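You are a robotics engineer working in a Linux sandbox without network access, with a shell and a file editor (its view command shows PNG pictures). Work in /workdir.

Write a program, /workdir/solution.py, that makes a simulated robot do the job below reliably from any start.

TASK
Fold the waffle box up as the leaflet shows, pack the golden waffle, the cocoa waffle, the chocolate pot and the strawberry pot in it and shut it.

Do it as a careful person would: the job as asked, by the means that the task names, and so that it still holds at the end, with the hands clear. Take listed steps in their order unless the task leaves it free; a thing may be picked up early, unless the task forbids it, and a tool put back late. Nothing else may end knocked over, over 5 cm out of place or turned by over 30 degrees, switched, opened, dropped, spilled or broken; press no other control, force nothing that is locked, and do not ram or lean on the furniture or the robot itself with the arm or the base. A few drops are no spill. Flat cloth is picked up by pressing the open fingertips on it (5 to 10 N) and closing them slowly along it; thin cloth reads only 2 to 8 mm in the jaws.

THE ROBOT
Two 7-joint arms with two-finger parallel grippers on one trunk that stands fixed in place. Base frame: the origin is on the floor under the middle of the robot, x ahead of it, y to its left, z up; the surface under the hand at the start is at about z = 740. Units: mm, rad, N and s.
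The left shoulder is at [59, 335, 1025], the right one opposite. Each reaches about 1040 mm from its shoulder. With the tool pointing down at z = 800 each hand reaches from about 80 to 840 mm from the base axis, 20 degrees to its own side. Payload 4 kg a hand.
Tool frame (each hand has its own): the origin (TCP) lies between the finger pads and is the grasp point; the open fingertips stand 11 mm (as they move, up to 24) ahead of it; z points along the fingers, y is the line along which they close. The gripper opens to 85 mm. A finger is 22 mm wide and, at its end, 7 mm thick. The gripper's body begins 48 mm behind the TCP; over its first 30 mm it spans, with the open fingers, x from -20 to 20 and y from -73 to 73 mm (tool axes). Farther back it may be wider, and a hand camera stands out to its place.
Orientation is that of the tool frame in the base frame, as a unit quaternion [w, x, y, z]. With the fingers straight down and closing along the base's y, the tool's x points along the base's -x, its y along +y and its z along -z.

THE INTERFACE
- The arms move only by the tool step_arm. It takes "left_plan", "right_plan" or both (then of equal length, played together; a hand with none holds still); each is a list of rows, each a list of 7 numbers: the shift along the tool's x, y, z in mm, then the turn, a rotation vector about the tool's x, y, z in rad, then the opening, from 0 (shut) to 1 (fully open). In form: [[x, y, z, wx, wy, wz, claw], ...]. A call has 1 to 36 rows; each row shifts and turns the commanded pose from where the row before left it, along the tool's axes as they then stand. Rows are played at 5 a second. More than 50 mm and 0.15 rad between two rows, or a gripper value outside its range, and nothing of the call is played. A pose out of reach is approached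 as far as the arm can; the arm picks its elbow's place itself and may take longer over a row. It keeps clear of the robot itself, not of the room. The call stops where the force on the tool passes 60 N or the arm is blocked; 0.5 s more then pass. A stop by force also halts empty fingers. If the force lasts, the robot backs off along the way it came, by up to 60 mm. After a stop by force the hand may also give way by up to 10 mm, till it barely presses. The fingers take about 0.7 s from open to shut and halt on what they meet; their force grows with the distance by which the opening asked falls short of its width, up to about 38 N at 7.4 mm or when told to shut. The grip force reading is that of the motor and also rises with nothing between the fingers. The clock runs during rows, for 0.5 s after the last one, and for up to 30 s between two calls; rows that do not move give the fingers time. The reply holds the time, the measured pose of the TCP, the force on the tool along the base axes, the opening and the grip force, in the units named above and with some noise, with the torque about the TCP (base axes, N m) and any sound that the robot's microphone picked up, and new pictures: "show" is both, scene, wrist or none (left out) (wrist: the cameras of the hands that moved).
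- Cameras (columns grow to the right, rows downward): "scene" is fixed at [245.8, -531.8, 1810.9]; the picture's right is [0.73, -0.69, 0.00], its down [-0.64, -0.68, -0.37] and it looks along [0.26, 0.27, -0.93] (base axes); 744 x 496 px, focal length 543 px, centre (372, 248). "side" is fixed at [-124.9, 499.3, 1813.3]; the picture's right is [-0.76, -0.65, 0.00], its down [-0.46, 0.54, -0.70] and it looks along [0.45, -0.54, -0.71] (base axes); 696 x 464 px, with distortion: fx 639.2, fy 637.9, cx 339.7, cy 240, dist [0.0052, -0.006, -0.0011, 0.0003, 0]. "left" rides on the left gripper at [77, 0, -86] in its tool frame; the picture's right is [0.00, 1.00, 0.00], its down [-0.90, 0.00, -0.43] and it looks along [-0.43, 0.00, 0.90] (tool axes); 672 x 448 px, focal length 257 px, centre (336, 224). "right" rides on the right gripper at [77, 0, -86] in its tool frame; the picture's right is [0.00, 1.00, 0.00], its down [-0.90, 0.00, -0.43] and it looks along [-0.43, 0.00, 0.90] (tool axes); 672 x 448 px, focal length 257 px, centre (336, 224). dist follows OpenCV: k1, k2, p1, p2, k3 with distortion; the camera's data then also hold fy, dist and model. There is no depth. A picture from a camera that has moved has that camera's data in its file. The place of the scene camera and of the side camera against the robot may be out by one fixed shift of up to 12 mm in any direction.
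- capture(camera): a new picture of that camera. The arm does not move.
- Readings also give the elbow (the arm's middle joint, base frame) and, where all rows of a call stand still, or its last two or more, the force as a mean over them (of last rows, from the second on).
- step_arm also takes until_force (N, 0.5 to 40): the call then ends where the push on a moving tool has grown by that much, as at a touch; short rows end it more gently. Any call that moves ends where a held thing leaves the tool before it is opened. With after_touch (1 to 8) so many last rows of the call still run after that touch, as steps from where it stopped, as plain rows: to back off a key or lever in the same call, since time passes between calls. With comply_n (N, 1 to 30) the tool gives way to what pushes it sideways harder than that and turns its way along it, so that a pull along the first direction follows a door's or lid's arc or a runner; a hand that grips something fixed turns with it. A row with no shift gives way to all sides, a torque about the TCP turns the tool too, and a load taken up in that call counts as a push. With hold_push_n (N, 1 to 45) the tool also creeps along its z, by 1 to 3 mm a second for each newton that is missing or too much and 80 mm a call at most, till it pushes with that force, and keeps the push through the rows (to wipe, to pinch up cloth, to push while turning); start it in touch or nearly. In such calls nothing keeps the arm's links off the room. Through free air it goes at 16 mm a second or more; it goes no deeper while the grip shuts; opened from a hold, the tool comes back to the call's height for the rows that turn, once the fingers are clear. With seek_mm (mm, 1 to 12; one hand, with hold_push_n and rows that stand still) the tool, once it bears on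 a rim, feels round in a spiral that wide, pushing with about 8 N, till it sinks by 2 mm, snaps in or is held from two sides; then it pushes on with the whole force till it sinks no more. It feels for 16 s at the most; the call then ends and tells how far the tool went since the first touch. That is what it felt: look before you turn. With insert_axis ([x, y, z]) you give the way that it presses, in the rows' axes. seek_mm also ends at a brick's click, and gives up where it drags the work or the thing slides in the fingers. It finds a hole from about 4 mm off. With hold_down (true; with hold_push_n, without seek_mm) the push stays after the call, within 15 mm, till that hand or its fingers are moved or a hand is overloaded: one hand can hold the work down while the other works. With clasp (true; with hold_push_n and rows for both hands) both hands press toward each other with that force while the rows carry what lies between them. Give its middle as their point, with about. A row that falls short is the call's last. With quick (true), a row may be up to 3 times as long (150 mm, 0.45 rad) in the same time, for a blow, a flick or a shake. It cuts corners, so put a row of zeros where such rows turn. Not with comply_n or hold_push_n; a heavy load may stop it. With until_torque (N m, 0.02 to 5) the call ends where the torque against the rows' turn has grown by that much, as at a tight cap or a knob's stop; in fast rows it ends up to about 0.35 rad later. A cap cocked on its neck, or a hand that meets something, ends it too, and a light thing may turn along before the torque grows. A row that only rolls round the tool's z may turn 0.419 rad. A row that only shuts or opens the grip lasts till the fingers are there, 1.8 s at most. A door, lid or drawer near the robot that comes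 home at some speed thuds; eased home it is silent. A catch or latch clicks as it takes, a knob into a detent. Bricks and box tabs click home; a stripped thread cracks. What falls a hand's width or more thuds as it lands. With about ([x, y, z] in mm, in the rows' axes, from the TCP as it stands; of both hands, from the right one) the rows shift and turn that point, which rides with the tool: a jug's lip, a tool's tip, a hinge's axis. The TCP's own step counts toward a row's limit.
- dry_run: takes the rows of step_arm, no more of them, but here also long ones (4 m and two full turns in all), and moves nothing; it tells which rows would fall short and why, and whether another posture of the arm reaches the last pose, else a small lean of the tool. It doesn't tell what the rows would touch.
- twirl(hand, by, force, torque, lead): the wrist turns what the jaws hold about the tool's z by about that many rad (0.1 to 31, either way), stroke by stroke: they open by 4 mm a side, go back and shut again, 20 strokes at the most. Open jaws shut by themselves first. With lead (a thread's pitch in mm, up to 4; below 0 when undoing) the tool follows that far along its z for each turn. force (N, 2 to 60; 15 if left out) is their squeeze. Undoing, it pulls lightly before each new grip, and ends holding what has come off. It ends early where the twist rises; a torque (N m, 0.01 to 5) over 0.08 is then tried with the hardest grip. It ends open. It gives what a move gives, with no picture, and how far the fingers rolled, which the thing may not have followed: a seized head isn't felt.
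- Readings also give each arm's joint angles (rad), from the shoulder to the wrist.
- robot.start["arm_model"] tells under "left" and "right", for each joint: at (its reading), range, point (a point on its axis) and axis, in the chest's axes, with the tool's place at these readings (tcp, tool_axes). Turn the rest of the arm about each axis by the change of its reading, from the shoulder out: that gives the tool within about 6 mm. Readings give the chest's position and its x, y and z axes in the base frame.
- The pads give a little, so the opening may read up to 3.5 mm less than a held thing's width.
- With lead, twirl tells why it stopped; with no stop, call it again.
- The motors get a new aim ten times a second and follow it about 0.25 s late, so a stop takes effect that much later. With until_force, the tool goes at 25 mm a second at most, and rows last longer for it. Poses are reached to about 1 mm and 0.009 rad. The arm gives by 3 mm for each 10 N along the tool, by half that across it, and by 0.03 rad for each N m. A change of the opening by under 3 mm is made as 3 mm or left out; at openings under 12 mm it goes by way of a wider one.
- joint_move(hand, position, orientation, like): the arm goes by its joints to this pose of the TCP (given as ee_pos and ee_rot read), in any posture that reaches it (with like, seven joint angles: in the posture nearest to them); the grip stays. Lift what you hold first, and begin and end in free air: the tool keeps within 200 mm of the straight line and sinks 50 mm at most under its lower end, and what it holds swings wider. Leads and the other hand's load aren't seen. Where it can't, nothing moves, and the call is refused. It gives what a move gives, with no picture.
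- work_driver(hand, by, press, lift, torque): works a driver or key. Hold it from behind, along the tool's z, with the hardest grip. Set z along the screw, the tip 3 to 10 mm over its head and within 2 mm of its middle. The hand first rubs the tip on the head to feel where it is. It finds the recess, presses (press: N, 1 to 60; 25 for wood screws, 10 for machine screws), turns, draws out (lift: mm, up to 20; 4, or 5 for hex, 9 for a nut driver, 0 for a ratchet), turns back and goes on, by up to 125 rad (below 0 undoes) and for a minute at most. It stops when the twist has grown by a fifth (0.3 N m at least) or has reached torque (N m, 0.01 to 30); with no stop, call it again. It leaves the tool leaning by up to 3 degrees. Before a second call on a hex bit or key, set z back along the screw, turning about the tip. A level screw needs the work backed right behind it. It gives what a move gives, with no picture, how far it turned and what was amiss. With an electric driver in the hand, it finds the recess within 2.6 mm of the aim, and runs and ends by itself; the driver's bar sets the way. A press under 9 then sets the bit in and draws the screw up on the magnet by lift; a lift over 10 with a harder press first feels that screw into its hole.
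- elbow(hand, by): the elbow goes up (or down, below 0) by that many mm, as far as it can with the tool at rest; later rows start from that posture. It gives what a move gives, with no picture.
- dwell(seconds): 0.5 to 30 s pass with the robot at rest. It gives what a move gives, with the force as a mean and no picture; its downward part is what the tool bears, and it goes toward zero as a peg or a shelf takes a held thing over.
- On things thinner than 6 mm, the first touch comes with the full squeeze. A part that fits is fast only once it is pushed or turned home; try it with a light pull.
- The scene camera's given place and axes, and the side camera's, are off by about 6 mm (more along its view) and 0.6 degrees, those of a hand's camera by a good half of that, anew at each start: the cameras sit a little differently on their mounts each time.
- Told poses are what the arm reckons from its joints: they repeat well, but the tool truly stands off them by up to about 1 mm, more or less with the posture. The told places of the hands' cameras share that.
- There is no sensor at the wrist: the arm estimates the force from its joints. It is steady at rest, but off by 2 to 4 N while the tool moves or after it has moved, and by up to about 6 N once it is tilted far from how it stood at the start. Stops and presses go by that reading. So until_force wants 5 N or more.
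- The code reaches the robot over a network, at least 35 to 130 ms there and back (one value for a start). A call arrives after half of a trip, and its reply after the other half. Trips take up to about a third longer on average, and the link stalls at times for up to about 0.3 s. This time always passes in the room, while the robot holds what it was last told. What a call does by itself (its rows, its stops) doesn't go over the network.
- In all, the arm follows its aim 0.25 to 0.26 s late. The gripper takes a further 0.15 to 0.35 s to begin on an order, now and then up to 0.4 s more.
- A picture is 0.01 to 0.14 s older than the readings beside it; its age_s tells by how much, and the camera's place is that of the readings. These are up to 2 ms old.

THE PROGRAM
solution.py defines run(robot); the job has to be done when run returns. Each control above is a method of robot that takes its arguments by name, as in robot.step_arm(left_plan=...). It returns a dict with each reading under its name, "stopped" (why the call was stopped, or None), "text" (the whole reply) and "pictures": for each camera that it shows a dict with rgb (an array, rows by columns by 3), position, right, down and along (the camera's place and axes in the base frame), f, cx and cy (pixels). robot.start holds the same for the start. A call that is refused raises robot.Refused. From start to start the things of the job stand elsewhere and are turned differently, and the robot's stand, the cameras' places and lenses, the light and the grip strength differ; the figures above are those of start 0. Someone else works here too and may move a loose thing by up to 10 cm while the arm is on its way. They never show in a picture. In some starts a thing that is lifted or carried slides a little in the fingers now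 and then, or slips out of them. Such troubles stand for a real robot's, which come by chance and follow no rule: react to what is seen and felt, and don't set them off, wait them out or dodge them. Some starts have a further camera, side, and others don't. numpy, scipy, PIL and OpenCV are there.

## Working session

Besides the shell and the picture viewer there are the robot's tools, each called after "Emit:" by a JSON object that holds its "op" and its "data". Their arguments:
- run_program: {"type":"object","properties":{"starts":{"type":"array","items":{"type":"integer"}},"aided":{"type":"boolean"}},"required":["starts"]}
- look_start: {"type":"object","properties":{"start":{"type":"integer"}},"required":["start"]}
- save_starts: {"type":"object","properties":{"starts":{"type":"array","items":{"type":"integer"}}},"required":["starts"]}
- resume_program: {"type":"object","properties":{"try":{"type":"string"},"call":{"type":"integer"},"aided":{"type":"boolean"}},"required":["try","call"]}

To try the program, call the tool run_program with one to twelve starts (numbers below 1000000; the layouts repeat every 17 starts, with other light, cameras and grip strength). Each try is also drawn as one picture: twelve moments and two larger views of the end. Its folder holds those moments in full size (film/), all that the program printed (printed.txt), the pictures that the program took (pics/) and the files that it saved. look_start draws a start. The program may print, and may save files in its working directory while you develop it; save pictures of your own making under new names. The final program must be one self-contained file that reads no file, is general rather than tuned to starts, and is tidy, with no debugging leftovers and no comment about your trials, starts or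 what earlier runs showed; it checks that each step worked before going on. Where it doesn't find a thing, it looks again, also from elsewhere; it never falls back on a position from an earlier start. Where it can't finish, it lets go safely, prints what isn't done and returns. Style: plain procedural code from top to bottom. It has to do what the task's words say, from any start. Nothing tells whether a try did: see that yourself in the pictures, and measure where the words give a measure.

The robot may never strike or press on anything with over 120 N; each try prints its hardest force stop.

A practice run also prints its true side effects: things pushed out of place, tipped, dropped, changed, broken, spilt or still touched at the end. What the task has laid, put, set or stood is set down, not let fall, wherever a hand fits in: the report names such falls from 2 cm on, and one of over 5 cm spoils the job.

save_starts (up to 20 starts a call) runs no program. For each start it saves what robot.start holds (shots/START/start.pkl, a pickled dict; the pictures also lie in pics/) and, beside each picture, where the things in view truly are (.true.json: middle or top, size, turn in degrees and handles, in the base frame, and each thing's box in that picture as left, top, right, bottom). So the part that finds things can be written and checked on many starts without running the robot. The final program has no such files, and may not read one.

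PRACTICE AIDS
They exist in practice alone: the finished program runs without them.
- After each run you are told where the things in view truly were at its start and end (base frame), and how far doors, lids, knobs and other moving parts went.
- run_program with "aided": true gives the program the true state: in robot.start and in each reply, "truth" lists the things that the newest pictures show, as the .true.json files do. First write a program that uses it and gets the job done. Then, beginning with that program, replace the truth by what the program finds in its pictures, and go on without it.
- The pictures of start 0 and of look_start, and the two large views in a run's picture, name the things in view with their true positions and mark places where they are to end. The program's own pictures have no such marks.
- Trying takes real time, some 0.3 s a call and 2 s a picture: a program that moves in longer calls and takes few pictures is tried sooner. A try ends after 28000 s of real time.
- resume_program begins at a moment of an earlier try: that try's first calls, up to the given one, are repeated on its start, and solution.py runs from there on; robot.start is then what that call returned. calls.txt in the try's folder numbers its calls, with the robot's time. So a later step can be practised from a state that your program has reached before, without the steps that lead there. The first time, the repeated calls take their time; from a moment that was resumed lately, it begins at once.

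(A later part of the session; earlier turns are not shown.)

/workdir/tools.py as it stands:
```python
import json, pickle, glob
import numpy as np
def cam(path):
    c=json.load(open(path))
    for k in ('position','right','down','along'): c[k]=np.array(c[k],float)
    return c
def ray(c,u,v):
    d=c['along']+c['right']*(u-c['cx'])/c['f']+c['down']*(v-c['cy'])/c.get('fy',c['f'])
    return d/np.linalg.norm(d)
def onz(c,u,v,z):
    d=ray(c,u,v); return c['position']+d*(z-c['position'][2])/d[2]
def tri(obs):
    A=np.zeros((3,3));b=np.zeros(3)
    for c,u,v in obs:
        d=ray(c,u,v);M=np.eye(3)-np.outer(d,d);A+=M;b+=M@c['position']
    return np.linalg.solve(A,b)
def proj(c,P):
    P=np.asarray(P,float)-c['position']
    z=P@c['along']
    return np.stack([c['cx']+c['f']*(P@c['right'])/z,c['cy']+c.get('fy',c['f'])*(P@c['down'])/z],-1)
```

Emit:
{"op": "run_program", "data": {"starts": [0], "aided": true}}

```text
start 0: the program ran to its end; ended at 22 s after 12 calls; force stops 0; side effects: none; picture: runs/002_start0/film.png
truly, at the start (base frame, mm): waffle box middle [505.0, -321.0, 741.0], turned -176.0 degrees; golden waffle middle [567.0, 50.0, 754.0], turned -96.0 degrees; waffle box inside top [505.0, -322.0, 742.0], turned -176.0 degrees; cocoa waffle middle [481.0, 67.0, 754.0], turned -105.0 degrees; chocolate pot middle [405.0, 125.0, 755.0], turned -101.0 degrees; strawberry pot middle [389.0, 42.0, 755.0], turned -101.0 degrees; waffle box front wall middle [496.0, -202.0, 741.0], turned to -0.0 degrees (shut 90.0, open 0.0); waffle box wall top middle [493.0, -173.0, 741.0], turned to -0.0 degrees (shut 90.0, open 0.0); waffle box inner wall middle [491.0, -144.0, 741.0], turned to -0.0 degrees (shut 90.0, open 0.0); order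 tray middle [483.0, 66.0, 746.0], turned -101.0 degrees; waffle box right front ear middle [381.0, -211.0, 741.0], turned to -0.0 degrees (shut 90.0, open 0.0); waffle box left front ear middle [610.0, -193.0, 741.0], turned to -0.0 degrees (shut 90.0, open 0.0); waffle box right side middle [390.0, -330.0, 741.0], turned to -0.0 degrees (shut 90.0, open 0.0); waffle box left side middle [620.0, -312.0, 741.0], turned to -0.0 degrees (shut 90.0, open 0.0); waffle box back wall middle [514.0, -440.0, 741.0], turned to -0.0 degrees (shut 90.0, open 0.0); waffle box right back ear middle [399.0, -448.0, 741.0], turned to 0.0 degrees (shut 90.0, open 0.0)
truly, at the end (base frame, mm): waffle box middle [505.0, -321.0, 741.0], turned -176.0 degrees; golden waffle middle [567.0, 50.0, 754.0], turned -96.0 degrees; waffle box inside top [505.0, -322.0, 742.0], turned -176.0 degrees; cocoa waffle middle [481.0, 67.0, 754.0], turned -105.0 degrees; chocolate pot middle [405.0, 125.0, 755.0], turned -101.0 degrees; strawberry pot middle [389.0, 42.0, 755.0], turned -101.0 degrees; waffle box lid middle [523.0, -555.0, 741.0], turned to 0.0 degrees (shut 90.0, open 0.0); waffle box lid flap middle [532.0, -666.0, 741.0], turned to 0.0 degrees (shut 90.0, open 0.0); waffle box left lid wing middle [630.0, -550.0, 741.0], turned to 0.0 degrees (shut 90.0, open 0.0); waffle box right lid wing middle [417.0, -567.0, 741.0], turned to 0.0 degrees (shut 90.0, open 0.0); waffle box back wall middle [514.0, -440.0, 741.0], turned to -0.0 degrees (shut 90.0, open 0.0); waffle box left back ear middle [629.0, -430.0, 741.0], turned to 0.0 degrees (shut 90.0, open 0.0); waffle box right back ear middle [399.0, -448.0, 741.0], turned to 0.0 degrees (shut 90.0, open 0.0); waffle box leaflet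 middle [835.0, -505.0, 873.0], turned -83.0 degrees; waffle box left side middle [620.0, -312.0, 741.0], turned to -0.0 degrees (shut 90.0, open 0.0); waffle box right side middle [390.0, -330.0, 741.0], turned to -0.0 degrees (shut 90.0, open 0.0)
truly, parts that move: waffle box front wall turns from 90 (shut) to 0 (open) degrees: -0 at the start, -0 to -0 on the way, -0 at the end; waffle box wall top turns from 90 (shut) to 0 (open) degrees: -0 at the start, -0 to -0 on the way, -0 at the end; waffle box inner wall turns from 90 (shut) to 0 (open) degrees: -0 at the start, -0 to -0 on the way, -0 at the end; waffle box right front ear turns from 90 (shut) to 0 (open) degrees: -0 at the start, -0 to -0 on the way, -0 at the end; waffle box left front ear turns from 90 (shut) to 0 (open) degrees: -0 at the start, -0 to -0 on the way, -0 at the end; waffle box right side turns from 90 (shut) to 0 (open) degrees: -0 at the start, -0 to -0 on the way, -0 at the end; waffle box left side turns from 90 (shut) to 0 (open) degrees: -0 at the start, -0 to -0 on the way, -0 at the end; waffle box back wall turns from 90 (shut) to 0 (open) degrees: -0 at the start, -0 to -0 on the way, -0 at the end
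-322.0, 742.0], "size": [151.0, 151.0], "yaw": -176.0}, {"name": "cocoa waffle", "centre": [481.0, 67.0, 754.0], "size": [92.0, 55.0, 21.0], "yaw": -105.0, "tilt": 0, "foot_top_z": [744.0, 765.0]}, {"name": "chocolate pot", "centre": [405.0, 125.0, 755.0], "size": [48.0, 48.0, 23.0], "yaw": -101.0, "tilt": 0, "foot_top_z": [744.0, 767.0]}, {"name": "strawberry pot", "centre": [389.0, 42.0, 755.0], "size": [48.0, 48.0, 23.0], "yaw": -101.0, "tilt": 0, "foot_top_z": [744.0, 767.0]}, {"name": "waffle box lid", "centre": [523.0, -555.0, 741.0], "moves": "turns", "axis": [-1.0, -0.08, 0.0], "pivot": [516.0, -466.0, 741.0], "now": 0.0, "shut_open": [90.0, 0.0]}, {"name": "waffle box lid flap", "centre": [532.0, -666.0, 741.0], "handles": [[533.0, -682.0, 741.0]], "moves": "turns", "axis": [-1.0, -0.08, 0.0], "pivot": [530.0, -643.0, 741.0], "now": 0.0, "shut_open": [90.0, 0.0]}, {"name": "waffle box left lid wing", "centre": [630.0, -550.0, 741.0], "handles": [[648.0, -562.0, 741.0]], "moves": "turns", "axis": [0.08, -1.0, 0.0], "pivot": [608.0, -549.0, 741.0], "now": 0.0, "shut_open": [90.0, 0.0]}, {"name": "waffle box right lid wing", "centre": [417.0, -567.0, 741.0], "handles": [[401.0, -581.0, 741.0]], "moves": "turns", "axis": [-0.08, 1.0, 0.0], "pivot": [438.0, -562.0, 741.0], "now": 0.0, "shut_open": [90.0, 0.0]}, {"name": "waffle box back wall", "centre": [514.0, -440.0, 741.0], "moves": "turns", "axis": [-1.0, -0.08, 0.0], "pivot": [512.0, -413.0, 741.0], "now": -0.0, "shut_open": [90.0, 0.0]}, {"name": "waffle box left back ear", "centre": [629.0, -430.0, 741.0], "handles": [[620.0, -453.0, 741.0]], "moves": "turns", "axis": [-1.0, -0.08, 0.0], "pivot": [627.0, -401.0, 741.0], "now": 0.0, "shut_open": [90.0, 0.0]}, {"name": "waffle box right back ear", "centre": [399.0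, -448.0, 741.0], "handles": [[405.0, -470.0, 741.0]], "moves": "turns", "axis": [-1.0, -0.08, 0.0], "pivot": [396.0, -419.0, 741.0], "now": 0.0, "shut_open": [90.0, 0.0]}, {"name": "waffle box leaflet", "centre": [835.0, -505.0, 873.0], "size": [420.0, 193.0, 265.0], "yaw": -83.0, "tilt": 0, "foot_top_z": [740.0, 1005.0]}, {"name": "waffle box left side", "centre": [620.0, -312.0, 741.0], "moves": "turns", "axis": [0.08, -1.0, 0.0], "pivot": [593.0, -314.0, 741.0], "now": -0.0, "shut_open": [90.0, 0.0]}, {"name": "waffle box right side", "centre": [390.0, -330.0, 741.0], "moves": "turns", "axis": [-0.08, 1.0, 0.0], "pivot": [417.0, -328.0, 741.0], "now": -0.0, "shut_open": [90.0, 0.0]}]
```

```bash
cd /workdir; ls -R runs/002_start0; cat runs/002_start0/calls.txt; sed -n 2,45p runs/002_start0/printed.txt | cut -c1-300
```

```text
runs/002_start0:
calls.txt
film
film.png
pics
printed.txt
solution.py

runs/002_start0/film:
00_0s.png
01_2s.png
02_4s.png
03_7s.png
04_9s.png
05_10s.png
06_11s.png
07_14s.png
08_16s.png
09_20s.png
10_22s.png
11_22s.png

runs/002_start0/pics:
000_left.json
000_left.png
000_right.json
000_right.png
000_scene.json
000_scene.png
000_side.json
000_side.png
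001_right.json
001_right.png
001_scene.json
001_scene.png
002_right.json
002_right.png
002_scene.json
002_scene.png
003_right.json
003_right.png
003_scene.json
003_scene.png
004_right.json
004_right.png
004_scene.json
004_scene.png
005_right.json
005_right.png
005_scene.json
005_scene.png
006_right.json
006_right.png
006_scene.json
006_scene.png
007_right.json
007_right.png
007_scene.json
007_scene.png
008_right.json
008_right.png
008_scene.json
008_scene.png
009_right.json
009_right.png
009_scene.json
009_scene.png
010_right.json
010_right.png
010_scene.json
010_scene.png
011_right.json
011_right.png
011_scene.json
011_scene.png
012_right.json
012_right.png
012_scene.json
012_scene.png
1 2.4 s step_arm
2 4.1 s step_arm
3 5.3 s step_arm
4 7.3 s step_arm
5 9.0 s step_arm
6 10.2 s step_arm
7 11.5 s step_arm
8 14.1 s step_arm
9 15.6 s step_arm
10 17.4 s step_arm
11 20.1 s step_arm
12 22.2 s step_arm
time: 2.4
left_ee_pos: [513.2, 177.1, 1043.6]
left_ee_rot: [0.002, 0.001, 1.0, 0.0]
left_wrist_force: [-0.5, -0.9, -1.1]
left_wrist_torque: [0.19, -0.09, -0.03]
left_gripper_width: 85.2
left_gripper_force: 0.2
left_joint angles: [-0.112, 0.51, -0.737, 1.323, 0.34, 1.431, 2.536]
left_elbow: [260.1, 360.0, 1394.2]
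right_ee_pos: [655.1, -520.2, 990.5]
right_ee_rot: [0.355, -0.056, 0.933, 0.024]
right_wrist_force: [1.5, -1.7, -0.5]
right_wrist_torque: [0.36, 0.18, -0.09]
right_gripper_width: 85.2
right_gripper_force: 0.0
right_joint angles: [-1.218, 0.857, -1.295, 1.686, 1.019, 0.571, 2.902]
right_elbow: [159.1, -628.2, 1305.0]
right joints allow a turn about the tool's z of: [6.283, -0.349]
chest position: [0.2, 0.0, 1025.1]
chest axes: [[1.0, -0.0001, 0.0], [0.0001, 1.0, -0.0001], [0.0, 0.0001, 1.0]]
time: 4.1
left_ee_pos: [513.2, 176.8, 1043.5]
left_ee_rot: [0.002, 0.001, 1.0, 0.0]
left_wrist_force: [0.1, -0.4, -0.2]
left_wrist_torque: [0.03, -0.03, -0.01]
left_gripper_width: 85.2
left_gripper_force: 0.0
left_joint angles: [-0.112, 0.511, -0.737, 1.323, 0.34, 1.431, 2.536]
left_elbow: [259.9, 359.0, 1394.0]
right_ee_pos: [778.1, -403.3, 971.1]
right_ee_rot: [0.357, -0.058, 0.932, 0.02]
right_wrist_force: [-0.8, -2.5, -1.7]
right_wrist_torque: [0.47, -0.31, 0.22]
right_gripper_width: 85.2
right_gripper_force: 0.0
right_joint angles: [-0.717, 0.89, -1.042, 1.44, 1.129, 0.576, 2.641]
right_elbow: [298.1, -548.9, 1293.9]
right joints allow a turn about the tool's z of: [6.283, -0.524]
chest position: [0.2, -0.1, 1025.1]
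chest axes: [[1.0, 0.0, 0.0], [0.0, 1.0, 0.0], [0.0, 0.0, 1.0]]
time: 5.3
left_ee_pos: [513.2, 176.8, 1043.6]
left_ee_rot: [0.002, 0.001, 1.0, 0.0]
left_wrist_force: [-0.2, 0.3, -0.6]
```

```bash
cd /workdir; cat >> tools.py <<'EOF'
from PIL import Image, ImageDraw
def mont(files,out,cols=3,scale=1.0,rot=0,crop=None):
    ims=[Image.open(f).convert('RGB') if isinstance(f,str) else f for f in files]
    if crop: ims=[i.crop(crop) for i in ims]
    if rot: ims=[i.rotate(rot,expand=True) for i in ims]
    ims=[i.resize((int(i.width*scale),int(i.height*scale)),Image.LANCZOS) for i in ims]
    W=max(i.width for i in ims);H=max(i.height for i in ims)
    M=Image.new('RGB',(W*cols,H*((len(ims)+cols-1)//cols)))
    for k,i in enumerate(ims):
        M.paste(i,((k%cols)*W,(k//cols)*H))
        if isinstance(files[k],str): ImageDraw.Draw(M).text(((k%cols)*W+3,(k//cols)*H+3),files[k].split('/')[-1],fill=(255,255,0))
    M.save(out)
EOF
python3 -c "
from tools import *
mont(['runs/002_start0/pics/001_right.png'],'v/a.png',1,2.5,180)
mont([f'runs/002_start0/pics/00{i}_right.png' for i in (2,4,5,7)],'v/b.png',2,1.4,180)
"
```

```text
(no output)
```

View /workdir/v/a.png

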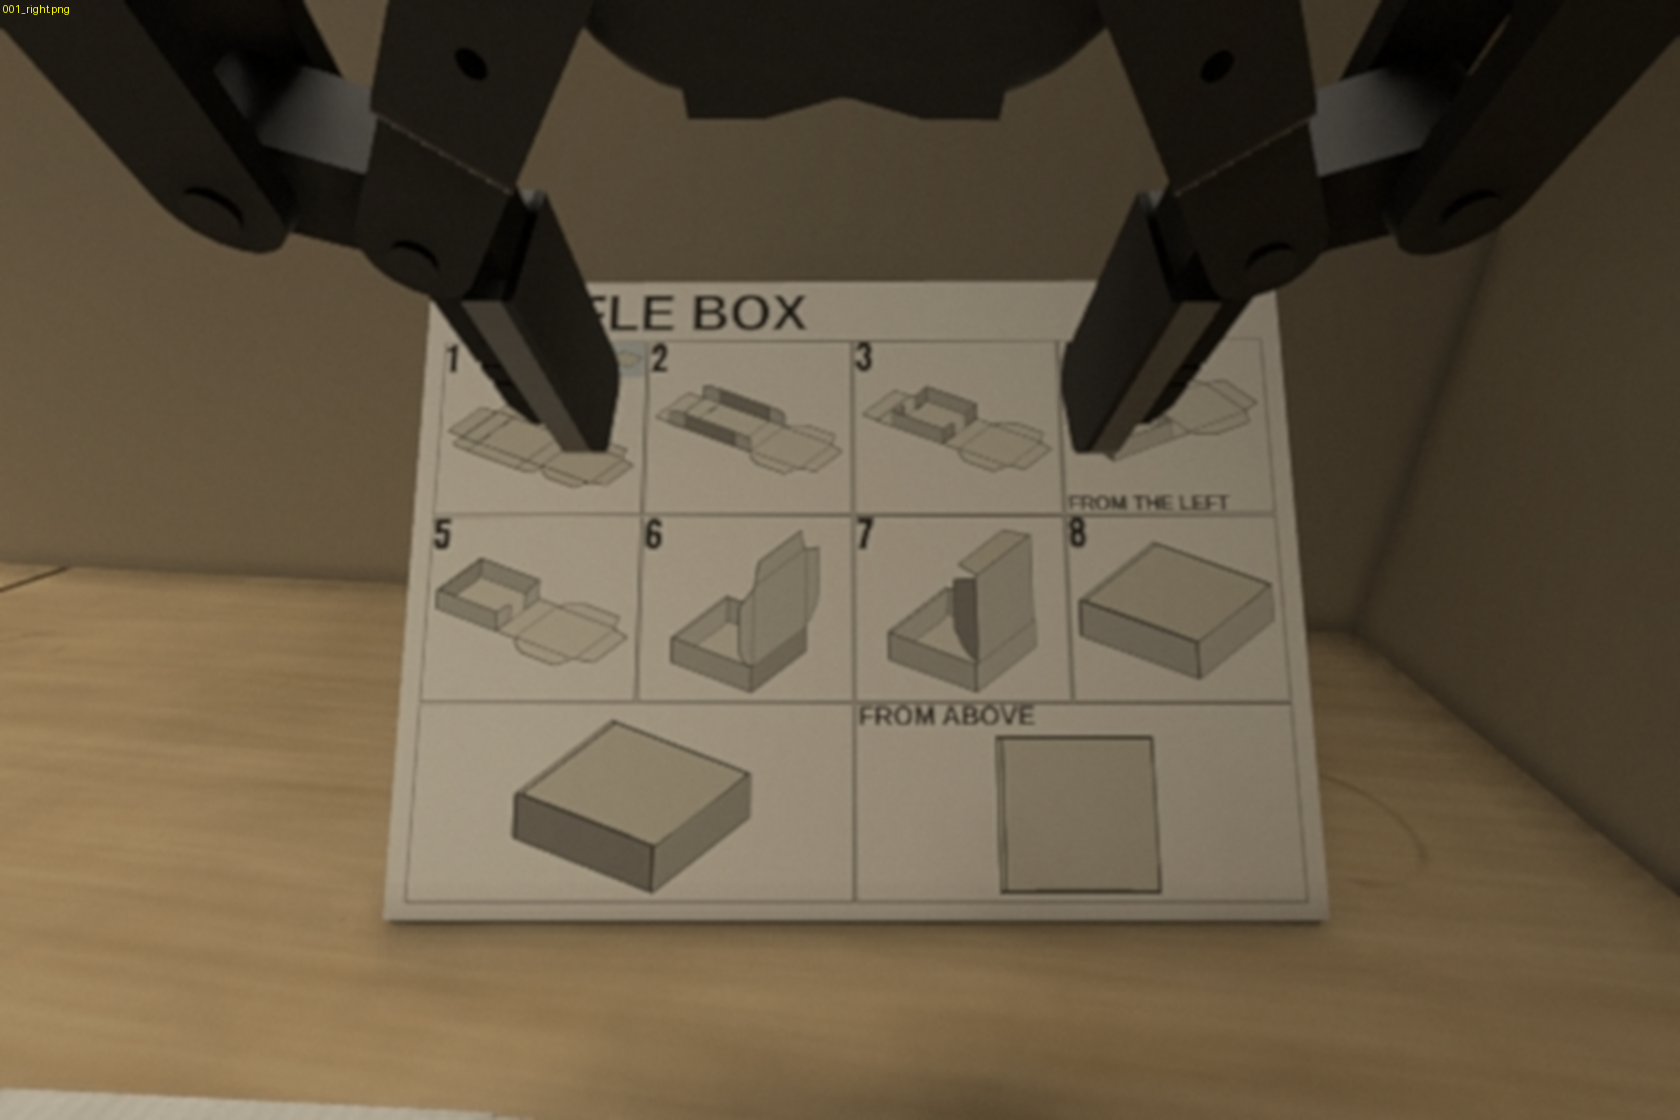

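View /workdir/v/b.png

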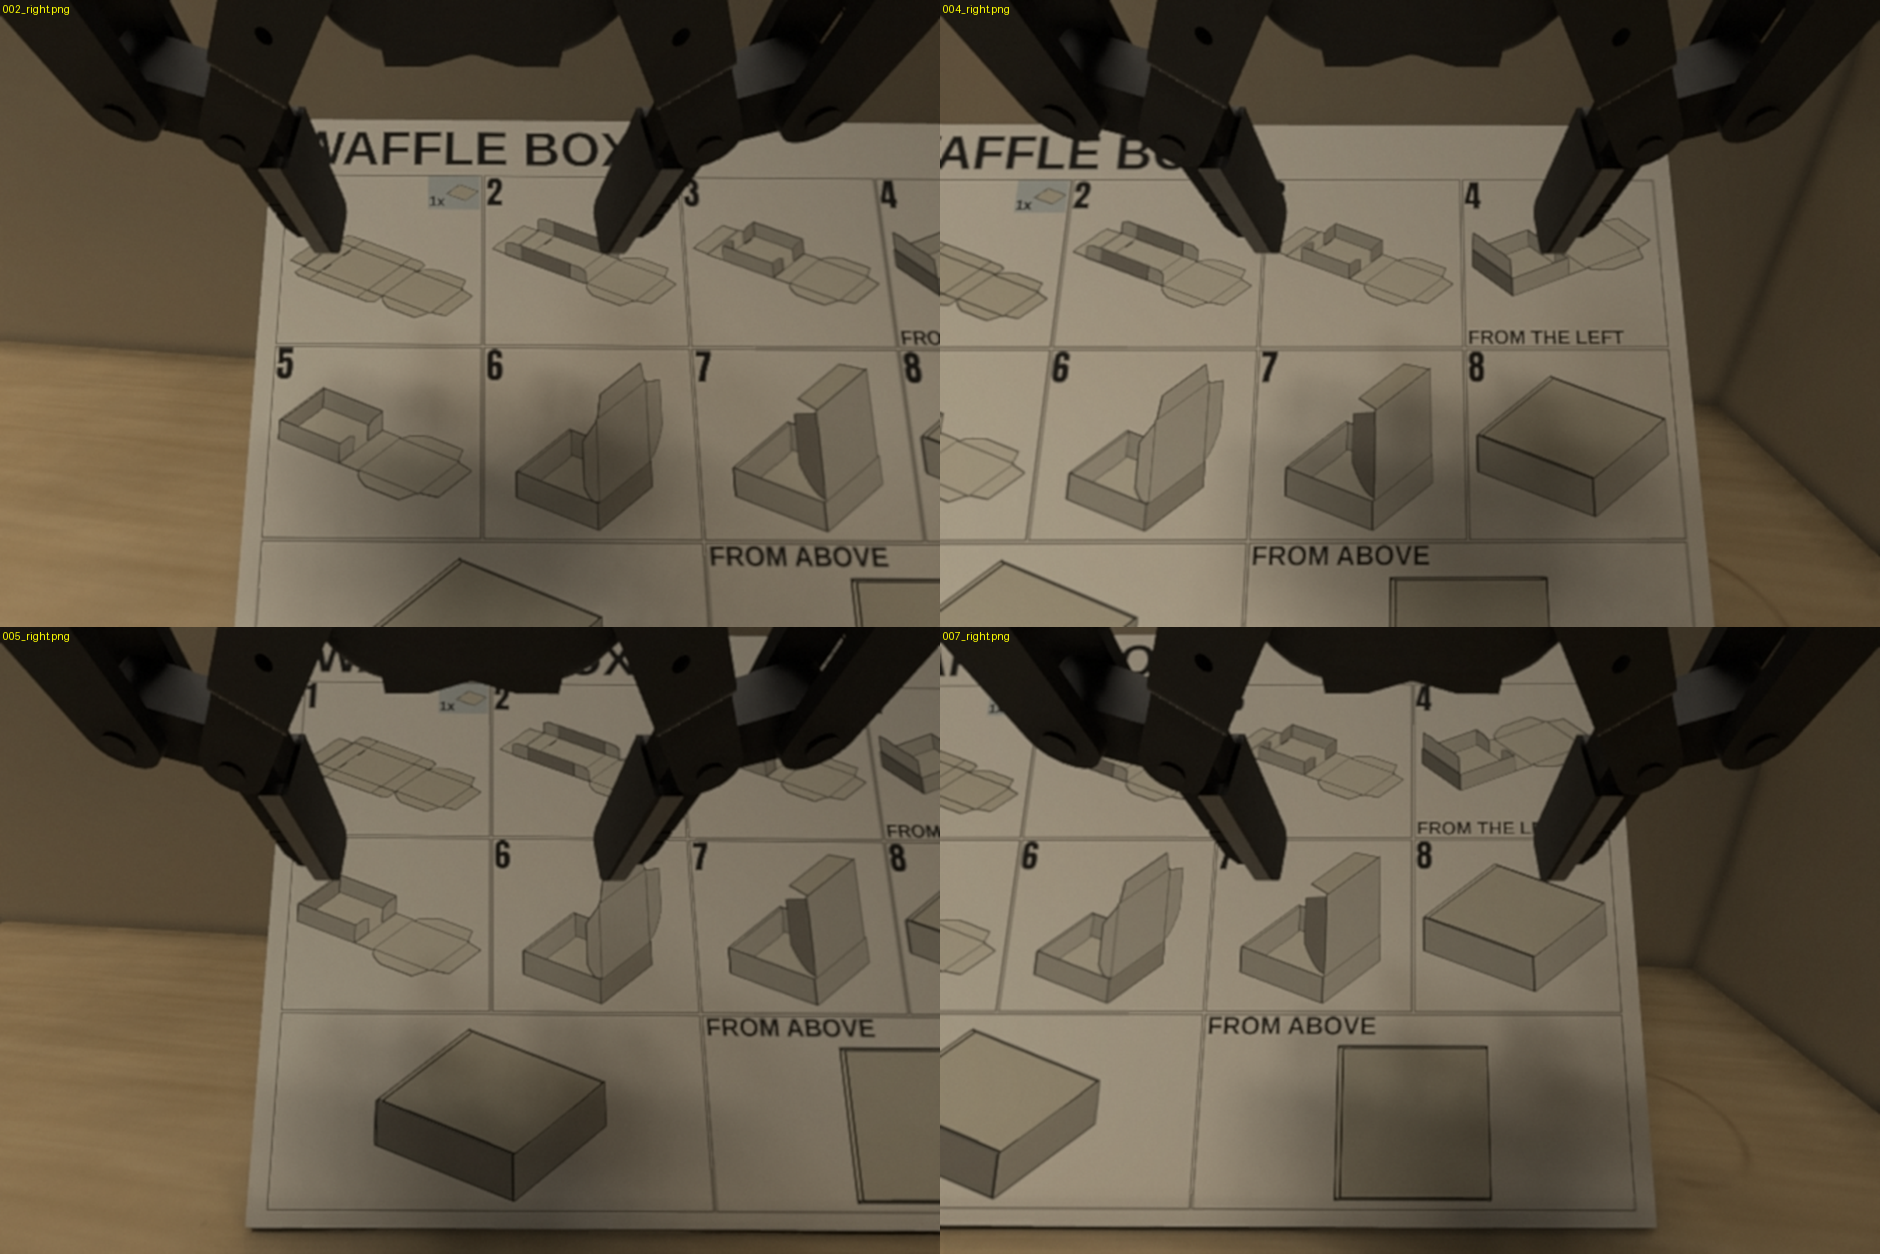

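```bash
cd /workdir; cat >> tools.py <<'EOF'
import cv2
def ortho(img,c,org,ang,xr,yr,s=2,z=742):
    a=np.radians(ang);ex=np.array([np.cos(a),np.sin(a),0]);ey=np.array([-np.sin(a),np.cos(a),0])
    X,Y=np.meshgrid(np.arange(xr[0],xr[1],1/s),np.arange(yr[1],yr[0],-1/s))
    P=np.array([org[0],org[1],z])+X[...,None]*ex+Y[...,None]*ey
    uv=proj(c,P).astype(np.float32)
    return cv2.remap(img,uv[...,0],uv[...,1],cv2.INTER_CUBIC)
EOF
python3 -c "
from tools import *
ims=[]
for i,yr in ((10,(-60,230)),(11,(-250,40)),(12,(-410,-120))):
    c=cam(f'runs/002_start0/pics/0{i}_right.json');im=np.array(Image.open(f'runs/002_start0/pics/0{i}_right.png').convert('RGB'))
    o=ortho(im,c,(505,-321),4.45,(-160,160),yr,3)
    o=np.clip((o.astype(float)-70)*2,0,255).astype(np.uint8)
    I=Image.fromarray(o);d=ImageDraw.Draw(I)
    for x in range(-160,160,20): d.line([((x+160)*3,0),((x+160)*3,8)],fill=(255,0,0));d.text(((x+160)*3+2,8),str(x),fill=(255,0,0))
    for y in range(yr[0],yr[1],20): d.line([(0,(yr[1]-y)*3),(8,(yr[1]-y)*3)],fill=(255,0,0));d.text((10,(yr[1]-y)*3-5),str(y),fill=(255,0,0))
    ims.append(I)
ims.append(Image.open('runs/002_start0/pics/009_right.png').resize((960,640)))
mont(ims,'v/a.png',2)
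"
```

```text
(no output)
```

View /workdir/v/a.png

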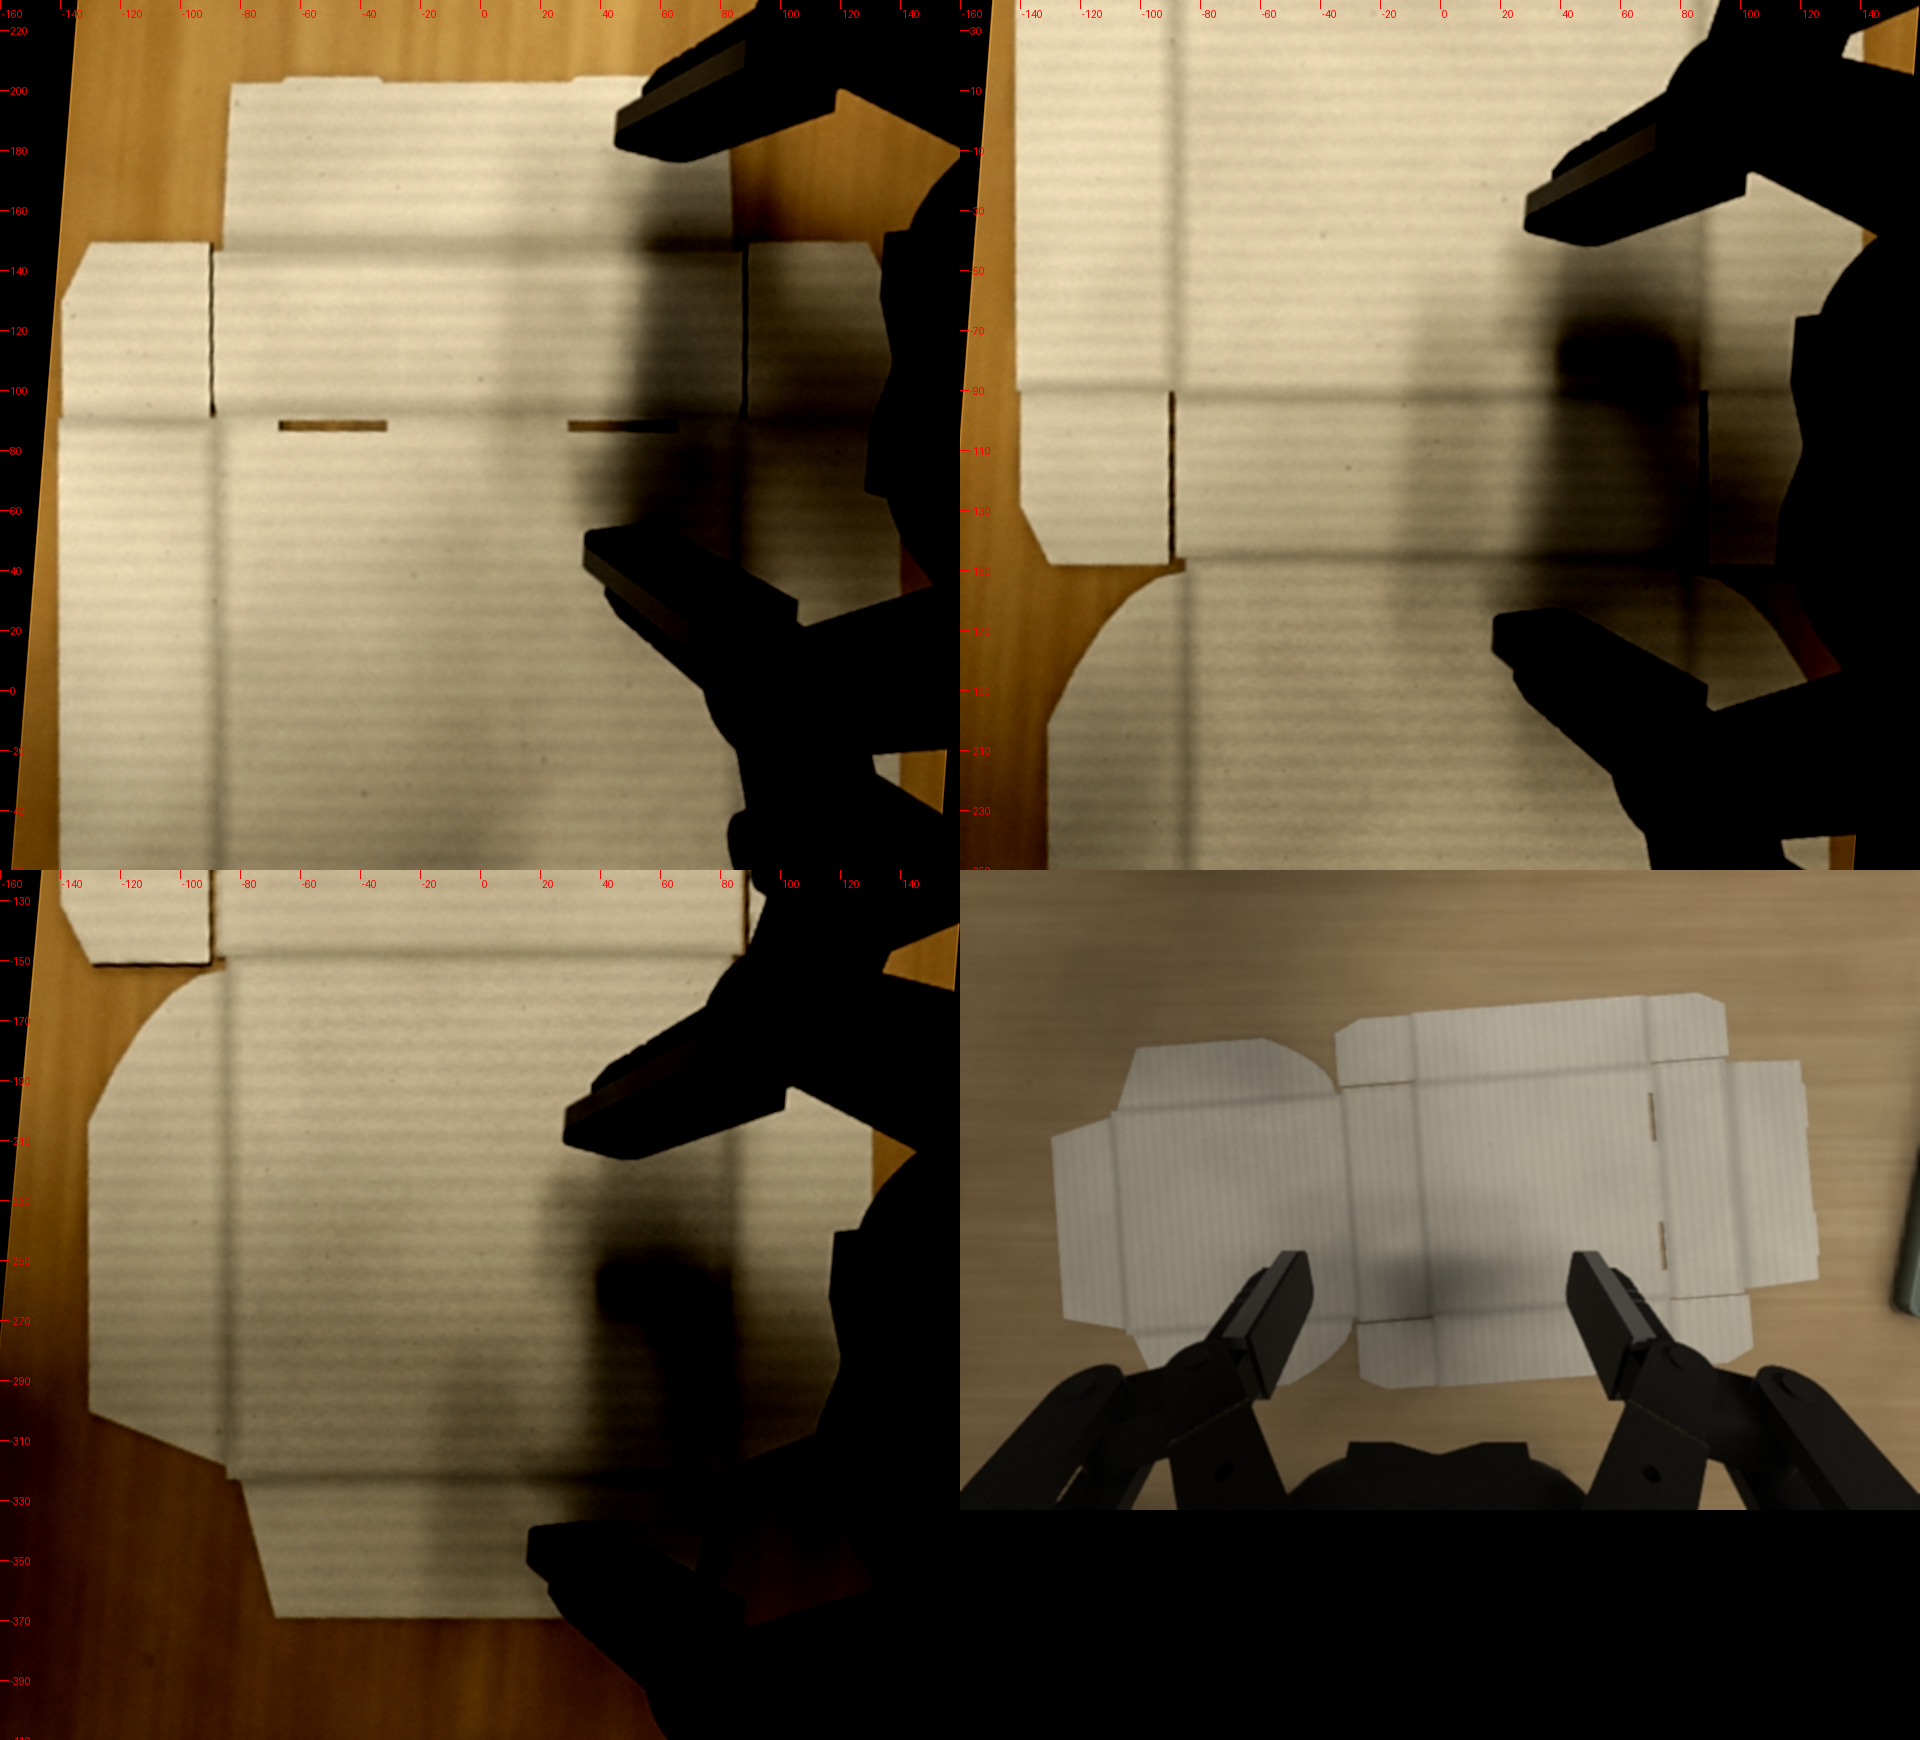

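```bash
cd /workdir; python3 -c "
from tools import *
ims=[]
for i in range(17):
    s=pickle.load(open(f'shots/{i}/start.pkl','rb'))
    c=s['pictures']['scene']
    o=ortho(c['rgb'],c,(0,0),-90,(-500,900),(100,1100),0.33,740)
    I=Image.fromarray(o);d=ImageDraw.Draw(I)
    for x in range(200,1100,100): d.line([(0,(1100-x)*.33),(6,(1100-x)*.33)],fill=(255,0,0));d.text((8,(1100-x)*.33-5),str(x),fill=(255,0,0))
    for y in range(-400,900,200): d.line([((y+500)*.33,0),((y+500)*.33,6)],fill=(255,0,0));d.text(((y+500)*.33,8),str(-y),fill=(255,0,0))
    d.text((420,310),str(i),fill=(0,255,0))
    ims.append(I)
mont(ims,'v/a.png',4)
"; pip list 2>/dev/null | head -40
```

```text
(no output)
```

View /workdir/v/a.png

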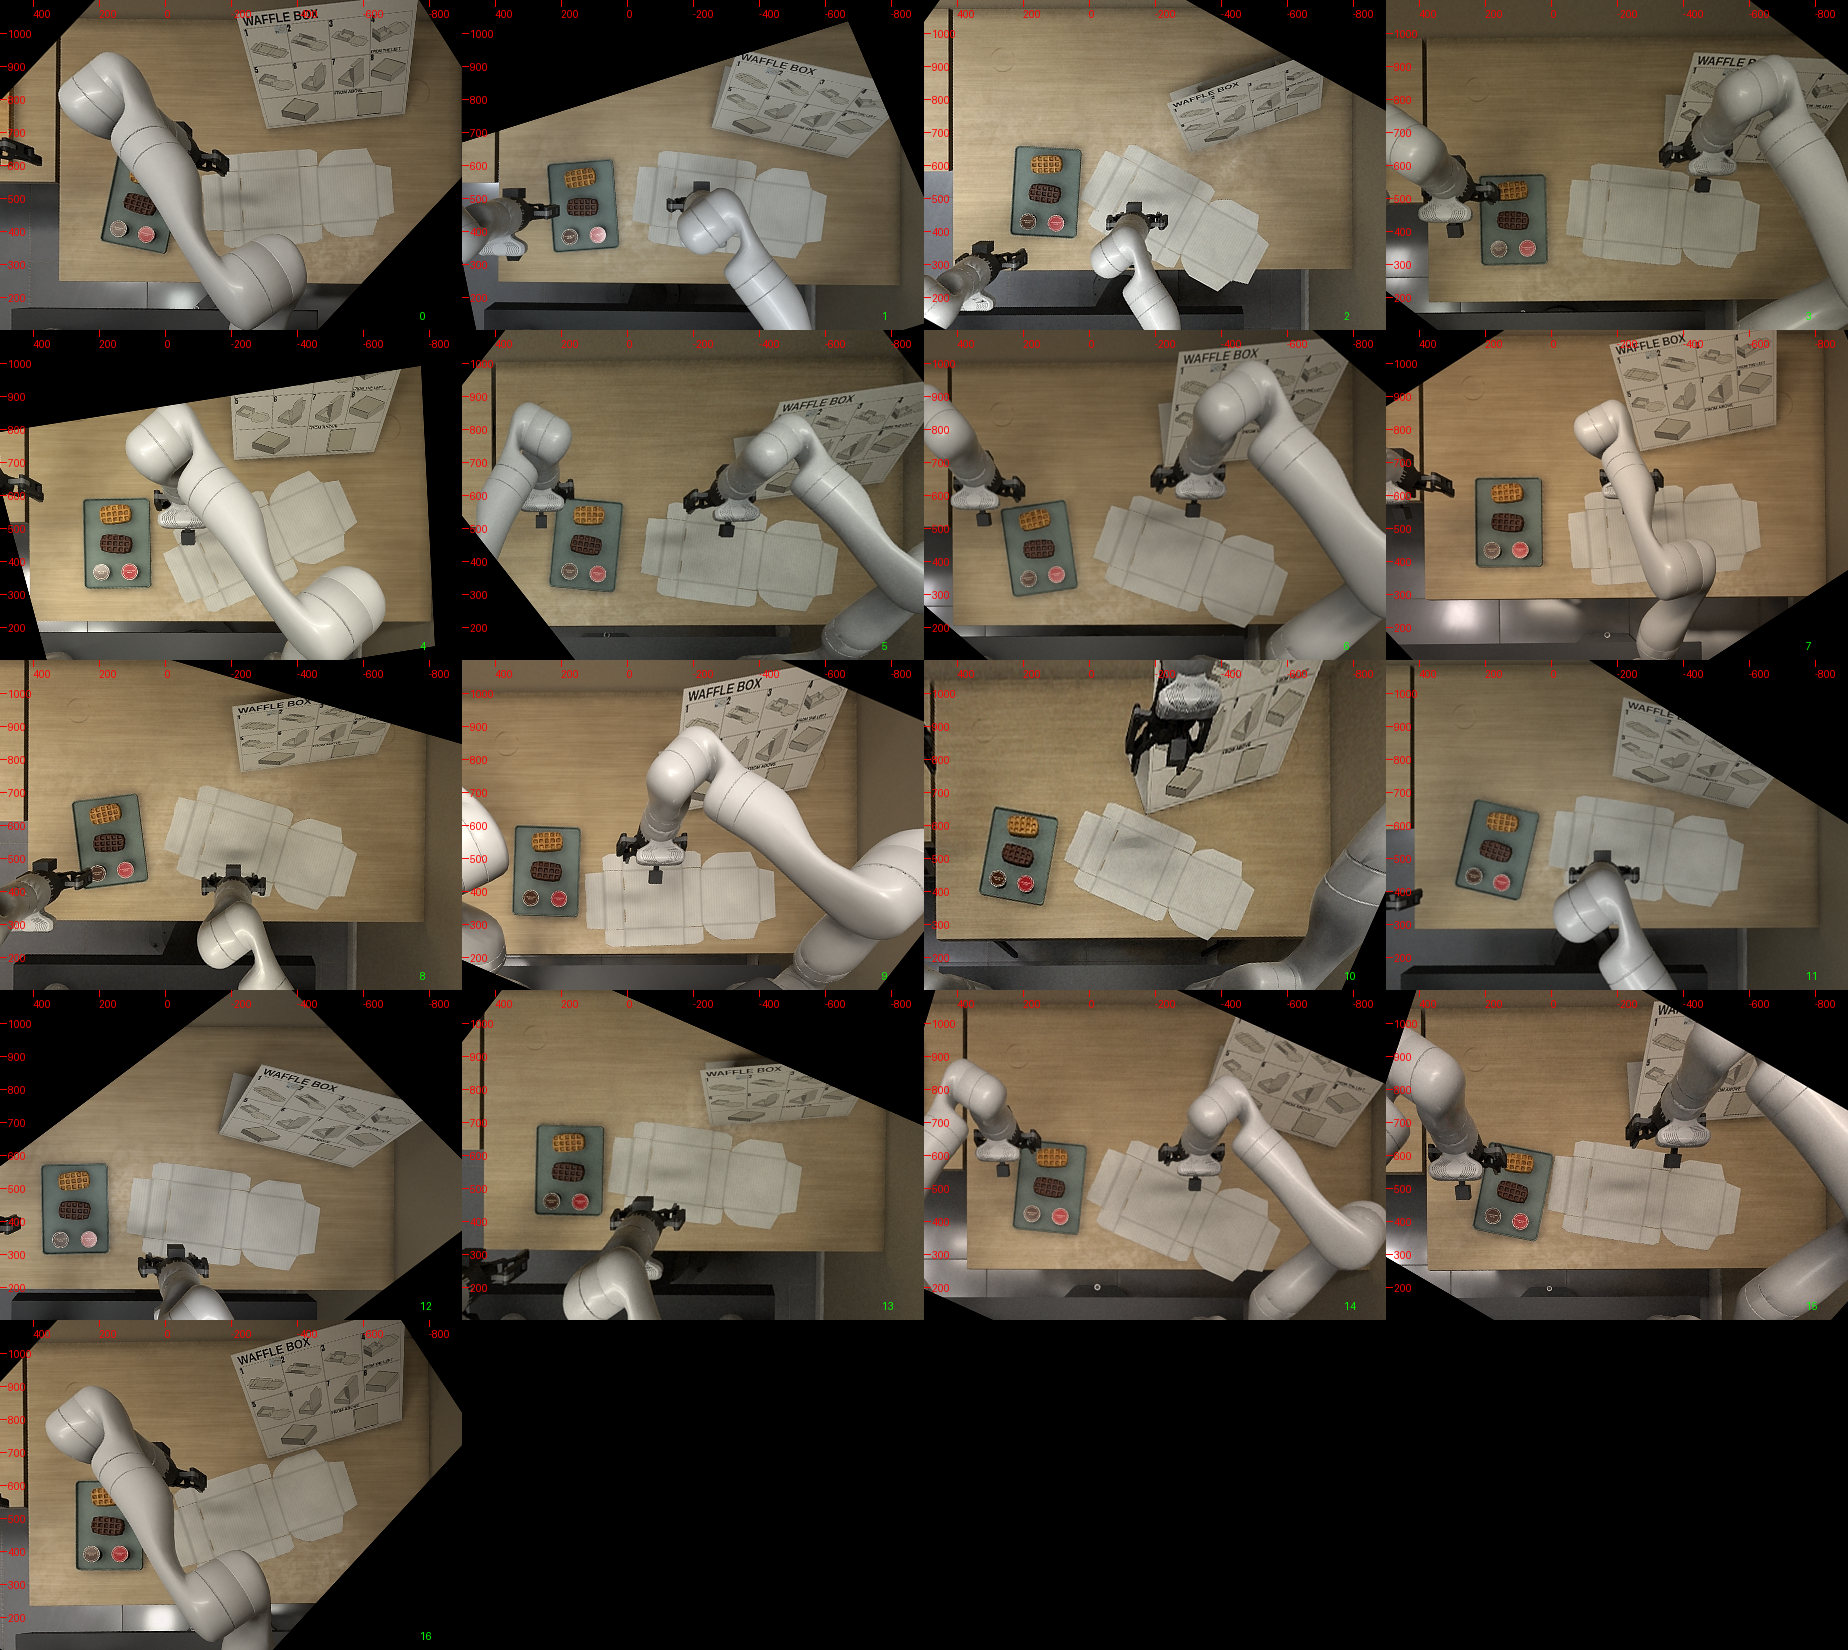

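```bash
cd /workdir; mkdir -p dev; cat > dev/lib.py <<'EOF'
import numpy as np, json, time
from scipy.spatial.transform import Rotation as Rot
S={'cmd':{}, 'claw':{'left':1.0,'right':1.0}, 'T':{}, 'n':0}
HANDS=('left','right')
def rot(axis,deg):
    a=np.array(axis,float); return Rot.from_rotvec(a/np.linalg.norm(a)*np.radians(deg)).as_matrix()
X,Y,Z=np.eye(3)
def V(*a): return np.array(a,float)
def pose(h):
    r=S['r'];q=r[h+'_ee_rot']
    return np.array(r[h+'_ee_pos'],float), Rot.from_quat([q[1],q[2],q[3],q[0]]).as_matrix()
def sync(h): S['cmd'][h]=pose(h)
def take(r):
    S['r']=r; S['n']+=1
    for t in r.get('truth') or []: S['T'][t['name']]=t
    return r
def begin(robot):
    S['robot']=robot; take(robot.start); S['n']=0
    for h in HANDS:
        sync(h); w=S['r'][h+'_gripper_width']; S['claw'][h]=0.0 if w<4 else min(1.0,w/85)
def line(a,b,claw,step=40,turn=0.13,n=None):
    (p,R),(p1,R1)=a,b
    rv=Rot.from_matrix(R.T@R1).as_rotvec()
    n=n or max(1,int(np.ceil(max(np.linalg.norm(p1-p)/step,np.linalg.norm(rv)/turn))))
    return [(p+(p1-p)*k/n,R@Rot.from_rotvec(rv*k/n).as_matrix(),claw) for k in range(1,n+1)]
def through(h,poses,claw=None,step=40,turn=0.13):
    claw=S['claw'][h] if claw is None else claw
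    out=[];a=S['cmd'][h]
    for b in poses:
        out+=line(a,b[:2],b[2] if len(b)>2 else claw,step,turn);a=b[:2]
    return out
def torows(a,path):
    out=[];p,R=a
    for p1,R1,c in path:
        out.append([float(x) for x in (*(R.T@(p1-p)),*Rot.from_matrix(R.T@R1).as_rotvec(),c)]);p,R=p1,R1
    return out
def play(paths,**opt):
    n=max(len(p) for p in paths.values())
    paths={h:p+[p[-1]]*(n-len(p)) for h,p in paths.items()}
    for i in range(0,n,36):
        o=dict(opt)
        if i+36<n: o.pop('show',None)
        r=take(S['robot'].step_arm(**{h+'_plan':torows(S['cmd'][h],p[i:i+36]) for h,p in paths.items()},**o))
        for h,p in paths.items():
            e=p[i:i+36][-1]; S['cmd'][h]=e[:2]; S['claw'][h]=e[2]
        log(paths)
        if r['stopped'] or 'hold_push_n' in opt:
            for h in paths: sync(h)
        if r['stopped']: break
    return r
def log(hs):
    r=S['r'];s=f"#{S['n']} t={r['time']:.1f}"
    for h in HANDS:
        p,R=pose(h);c,Rc=S['cmd'][h]
        B=S.get('B',(V(0,0,0),np.eye(3)))
        if h in hs: s+=f" {h[0].upper()} p={np.round(B[1].T@(p-B[0]),1)} err={np.round(B[1].T@(p-c),1)} e={np.degrees(Rot.from_matrix(Rc.T@R).magnitude()):.1f} F={np.round(B[1].T@np.array(r[h+'_wrist_force']),1)} w={r[h+'_gripper_width']}"
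        else: s+=f" ({h[0]} F={np.round(B[1].T@np.array(r[h+'_wrist_force']),0)})"
    if r['stopped']: s+=' STOP '+str(r['stopped'])
    ex=[l for l in r['text'].split('\n') if not l.startswith(('time:','left_','right_','chest','left joints allow','right joints allow'))]
    print(s,*ex)
def go(h,*poses,claw=None,step=40,turn=0.13,**opt):
    return play({h:through(h,poses,claw,step,turn)},**opt)
def shot(*cams):
    seen={}
    for c in cams or ('scene',):
        r=take(S['robot'].capture(camera=c))
        for t in r.get('truth') or []: seen[t['name']]=t
    s=f"#{S['n']} shot t={r['time']:.1f} "
    for n,t in seen.items():
        if 'now' in t: s+=f"{n[11:]}={t['now']:.0f}, "
        elif n=='waffle box': s+=f"box {t['centre']} {t['yaw']} tilt {t['tilt']}, "
    print(s)
def true_frame():
    T=S['T'];b=T['waffle box']
    S['B']=(V(*b['centre'][:2],740.0),rot(Z,b['yaw']+180))
def W(u,v,w): return S['B'][0]+S['B'][1]@V(u,v,w)
DOWN=np.array([[-1,0,0],[0,1,0],[0,0,-1.]])
def ori(yaw=0,lean=0,toward=0):
    "tool down, turned by yaw; then the wrist leans by lean toward the compass direction (box frame)"
    d=rot(Z,toward)@X
    return S['B'][1]@rot(np.cross(Z,d),lean)@rot(Z,yaw)@DOWN
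def tip(P,R,x=0,y=0,z=24):
    return (P-R@V(x,y,z),R)
EOF
cat > dev/e1.py <<'EOF'
def run(robot):
    begin(robot); true_frame()
    RL=ori(0,30,90); RR=ori(0)
    play({'left':through('left',[tip(W(0,60,150),RL)],0),'right':through('right',[tip(W(-170,-20,100),RR)],0)})
    play({'left':through('left',[tip(W(0,60,15),RL)],0),'right':through('right',[tip(W(-170,-20,10),RR)],0)})
    r=go('right',tip(W(-170,-20,-8),RR),step=1.5,until_force=5)
    print(r['text'])
    play({'right':[(*S['cmd']['right'],0)]*3})
    z0=pose('right')[0][2]
    p,R=S['cmd']['right']
    go('right',(p-3*Z,R));play({'right':[(*S['cmd']['right'],0)]*3});play({'right':[(*S['cmd']['right'],0)]*3})
    go('right',(p+10*Z,R))
    r=go('left',tip(W(0,60,-8),RL),step=1.5,until_force=5)
    p,R=S['cmd']['left']
    go('left',(p-4*Z,R));play({'left':[(*S['cmd']['left'],0)]*3})
    for dz in (3,2,1,0.5,0,-0.5,-1):
        p=S['cmd']['right'][0].copy();p[2]=z0+dz
        play({'right':[(p,RR,0)]*3})
    shot('scene','right','left')
EOF
cat > mk <<'EOF'
#!/bin/bash
cd /workdir; cat "$@" > solution.py; python3 -m py_compile solution.py
EOF
chmod +x mk; ./mk dev/lib.py dev/e1.py
```

```text
(no output)
```

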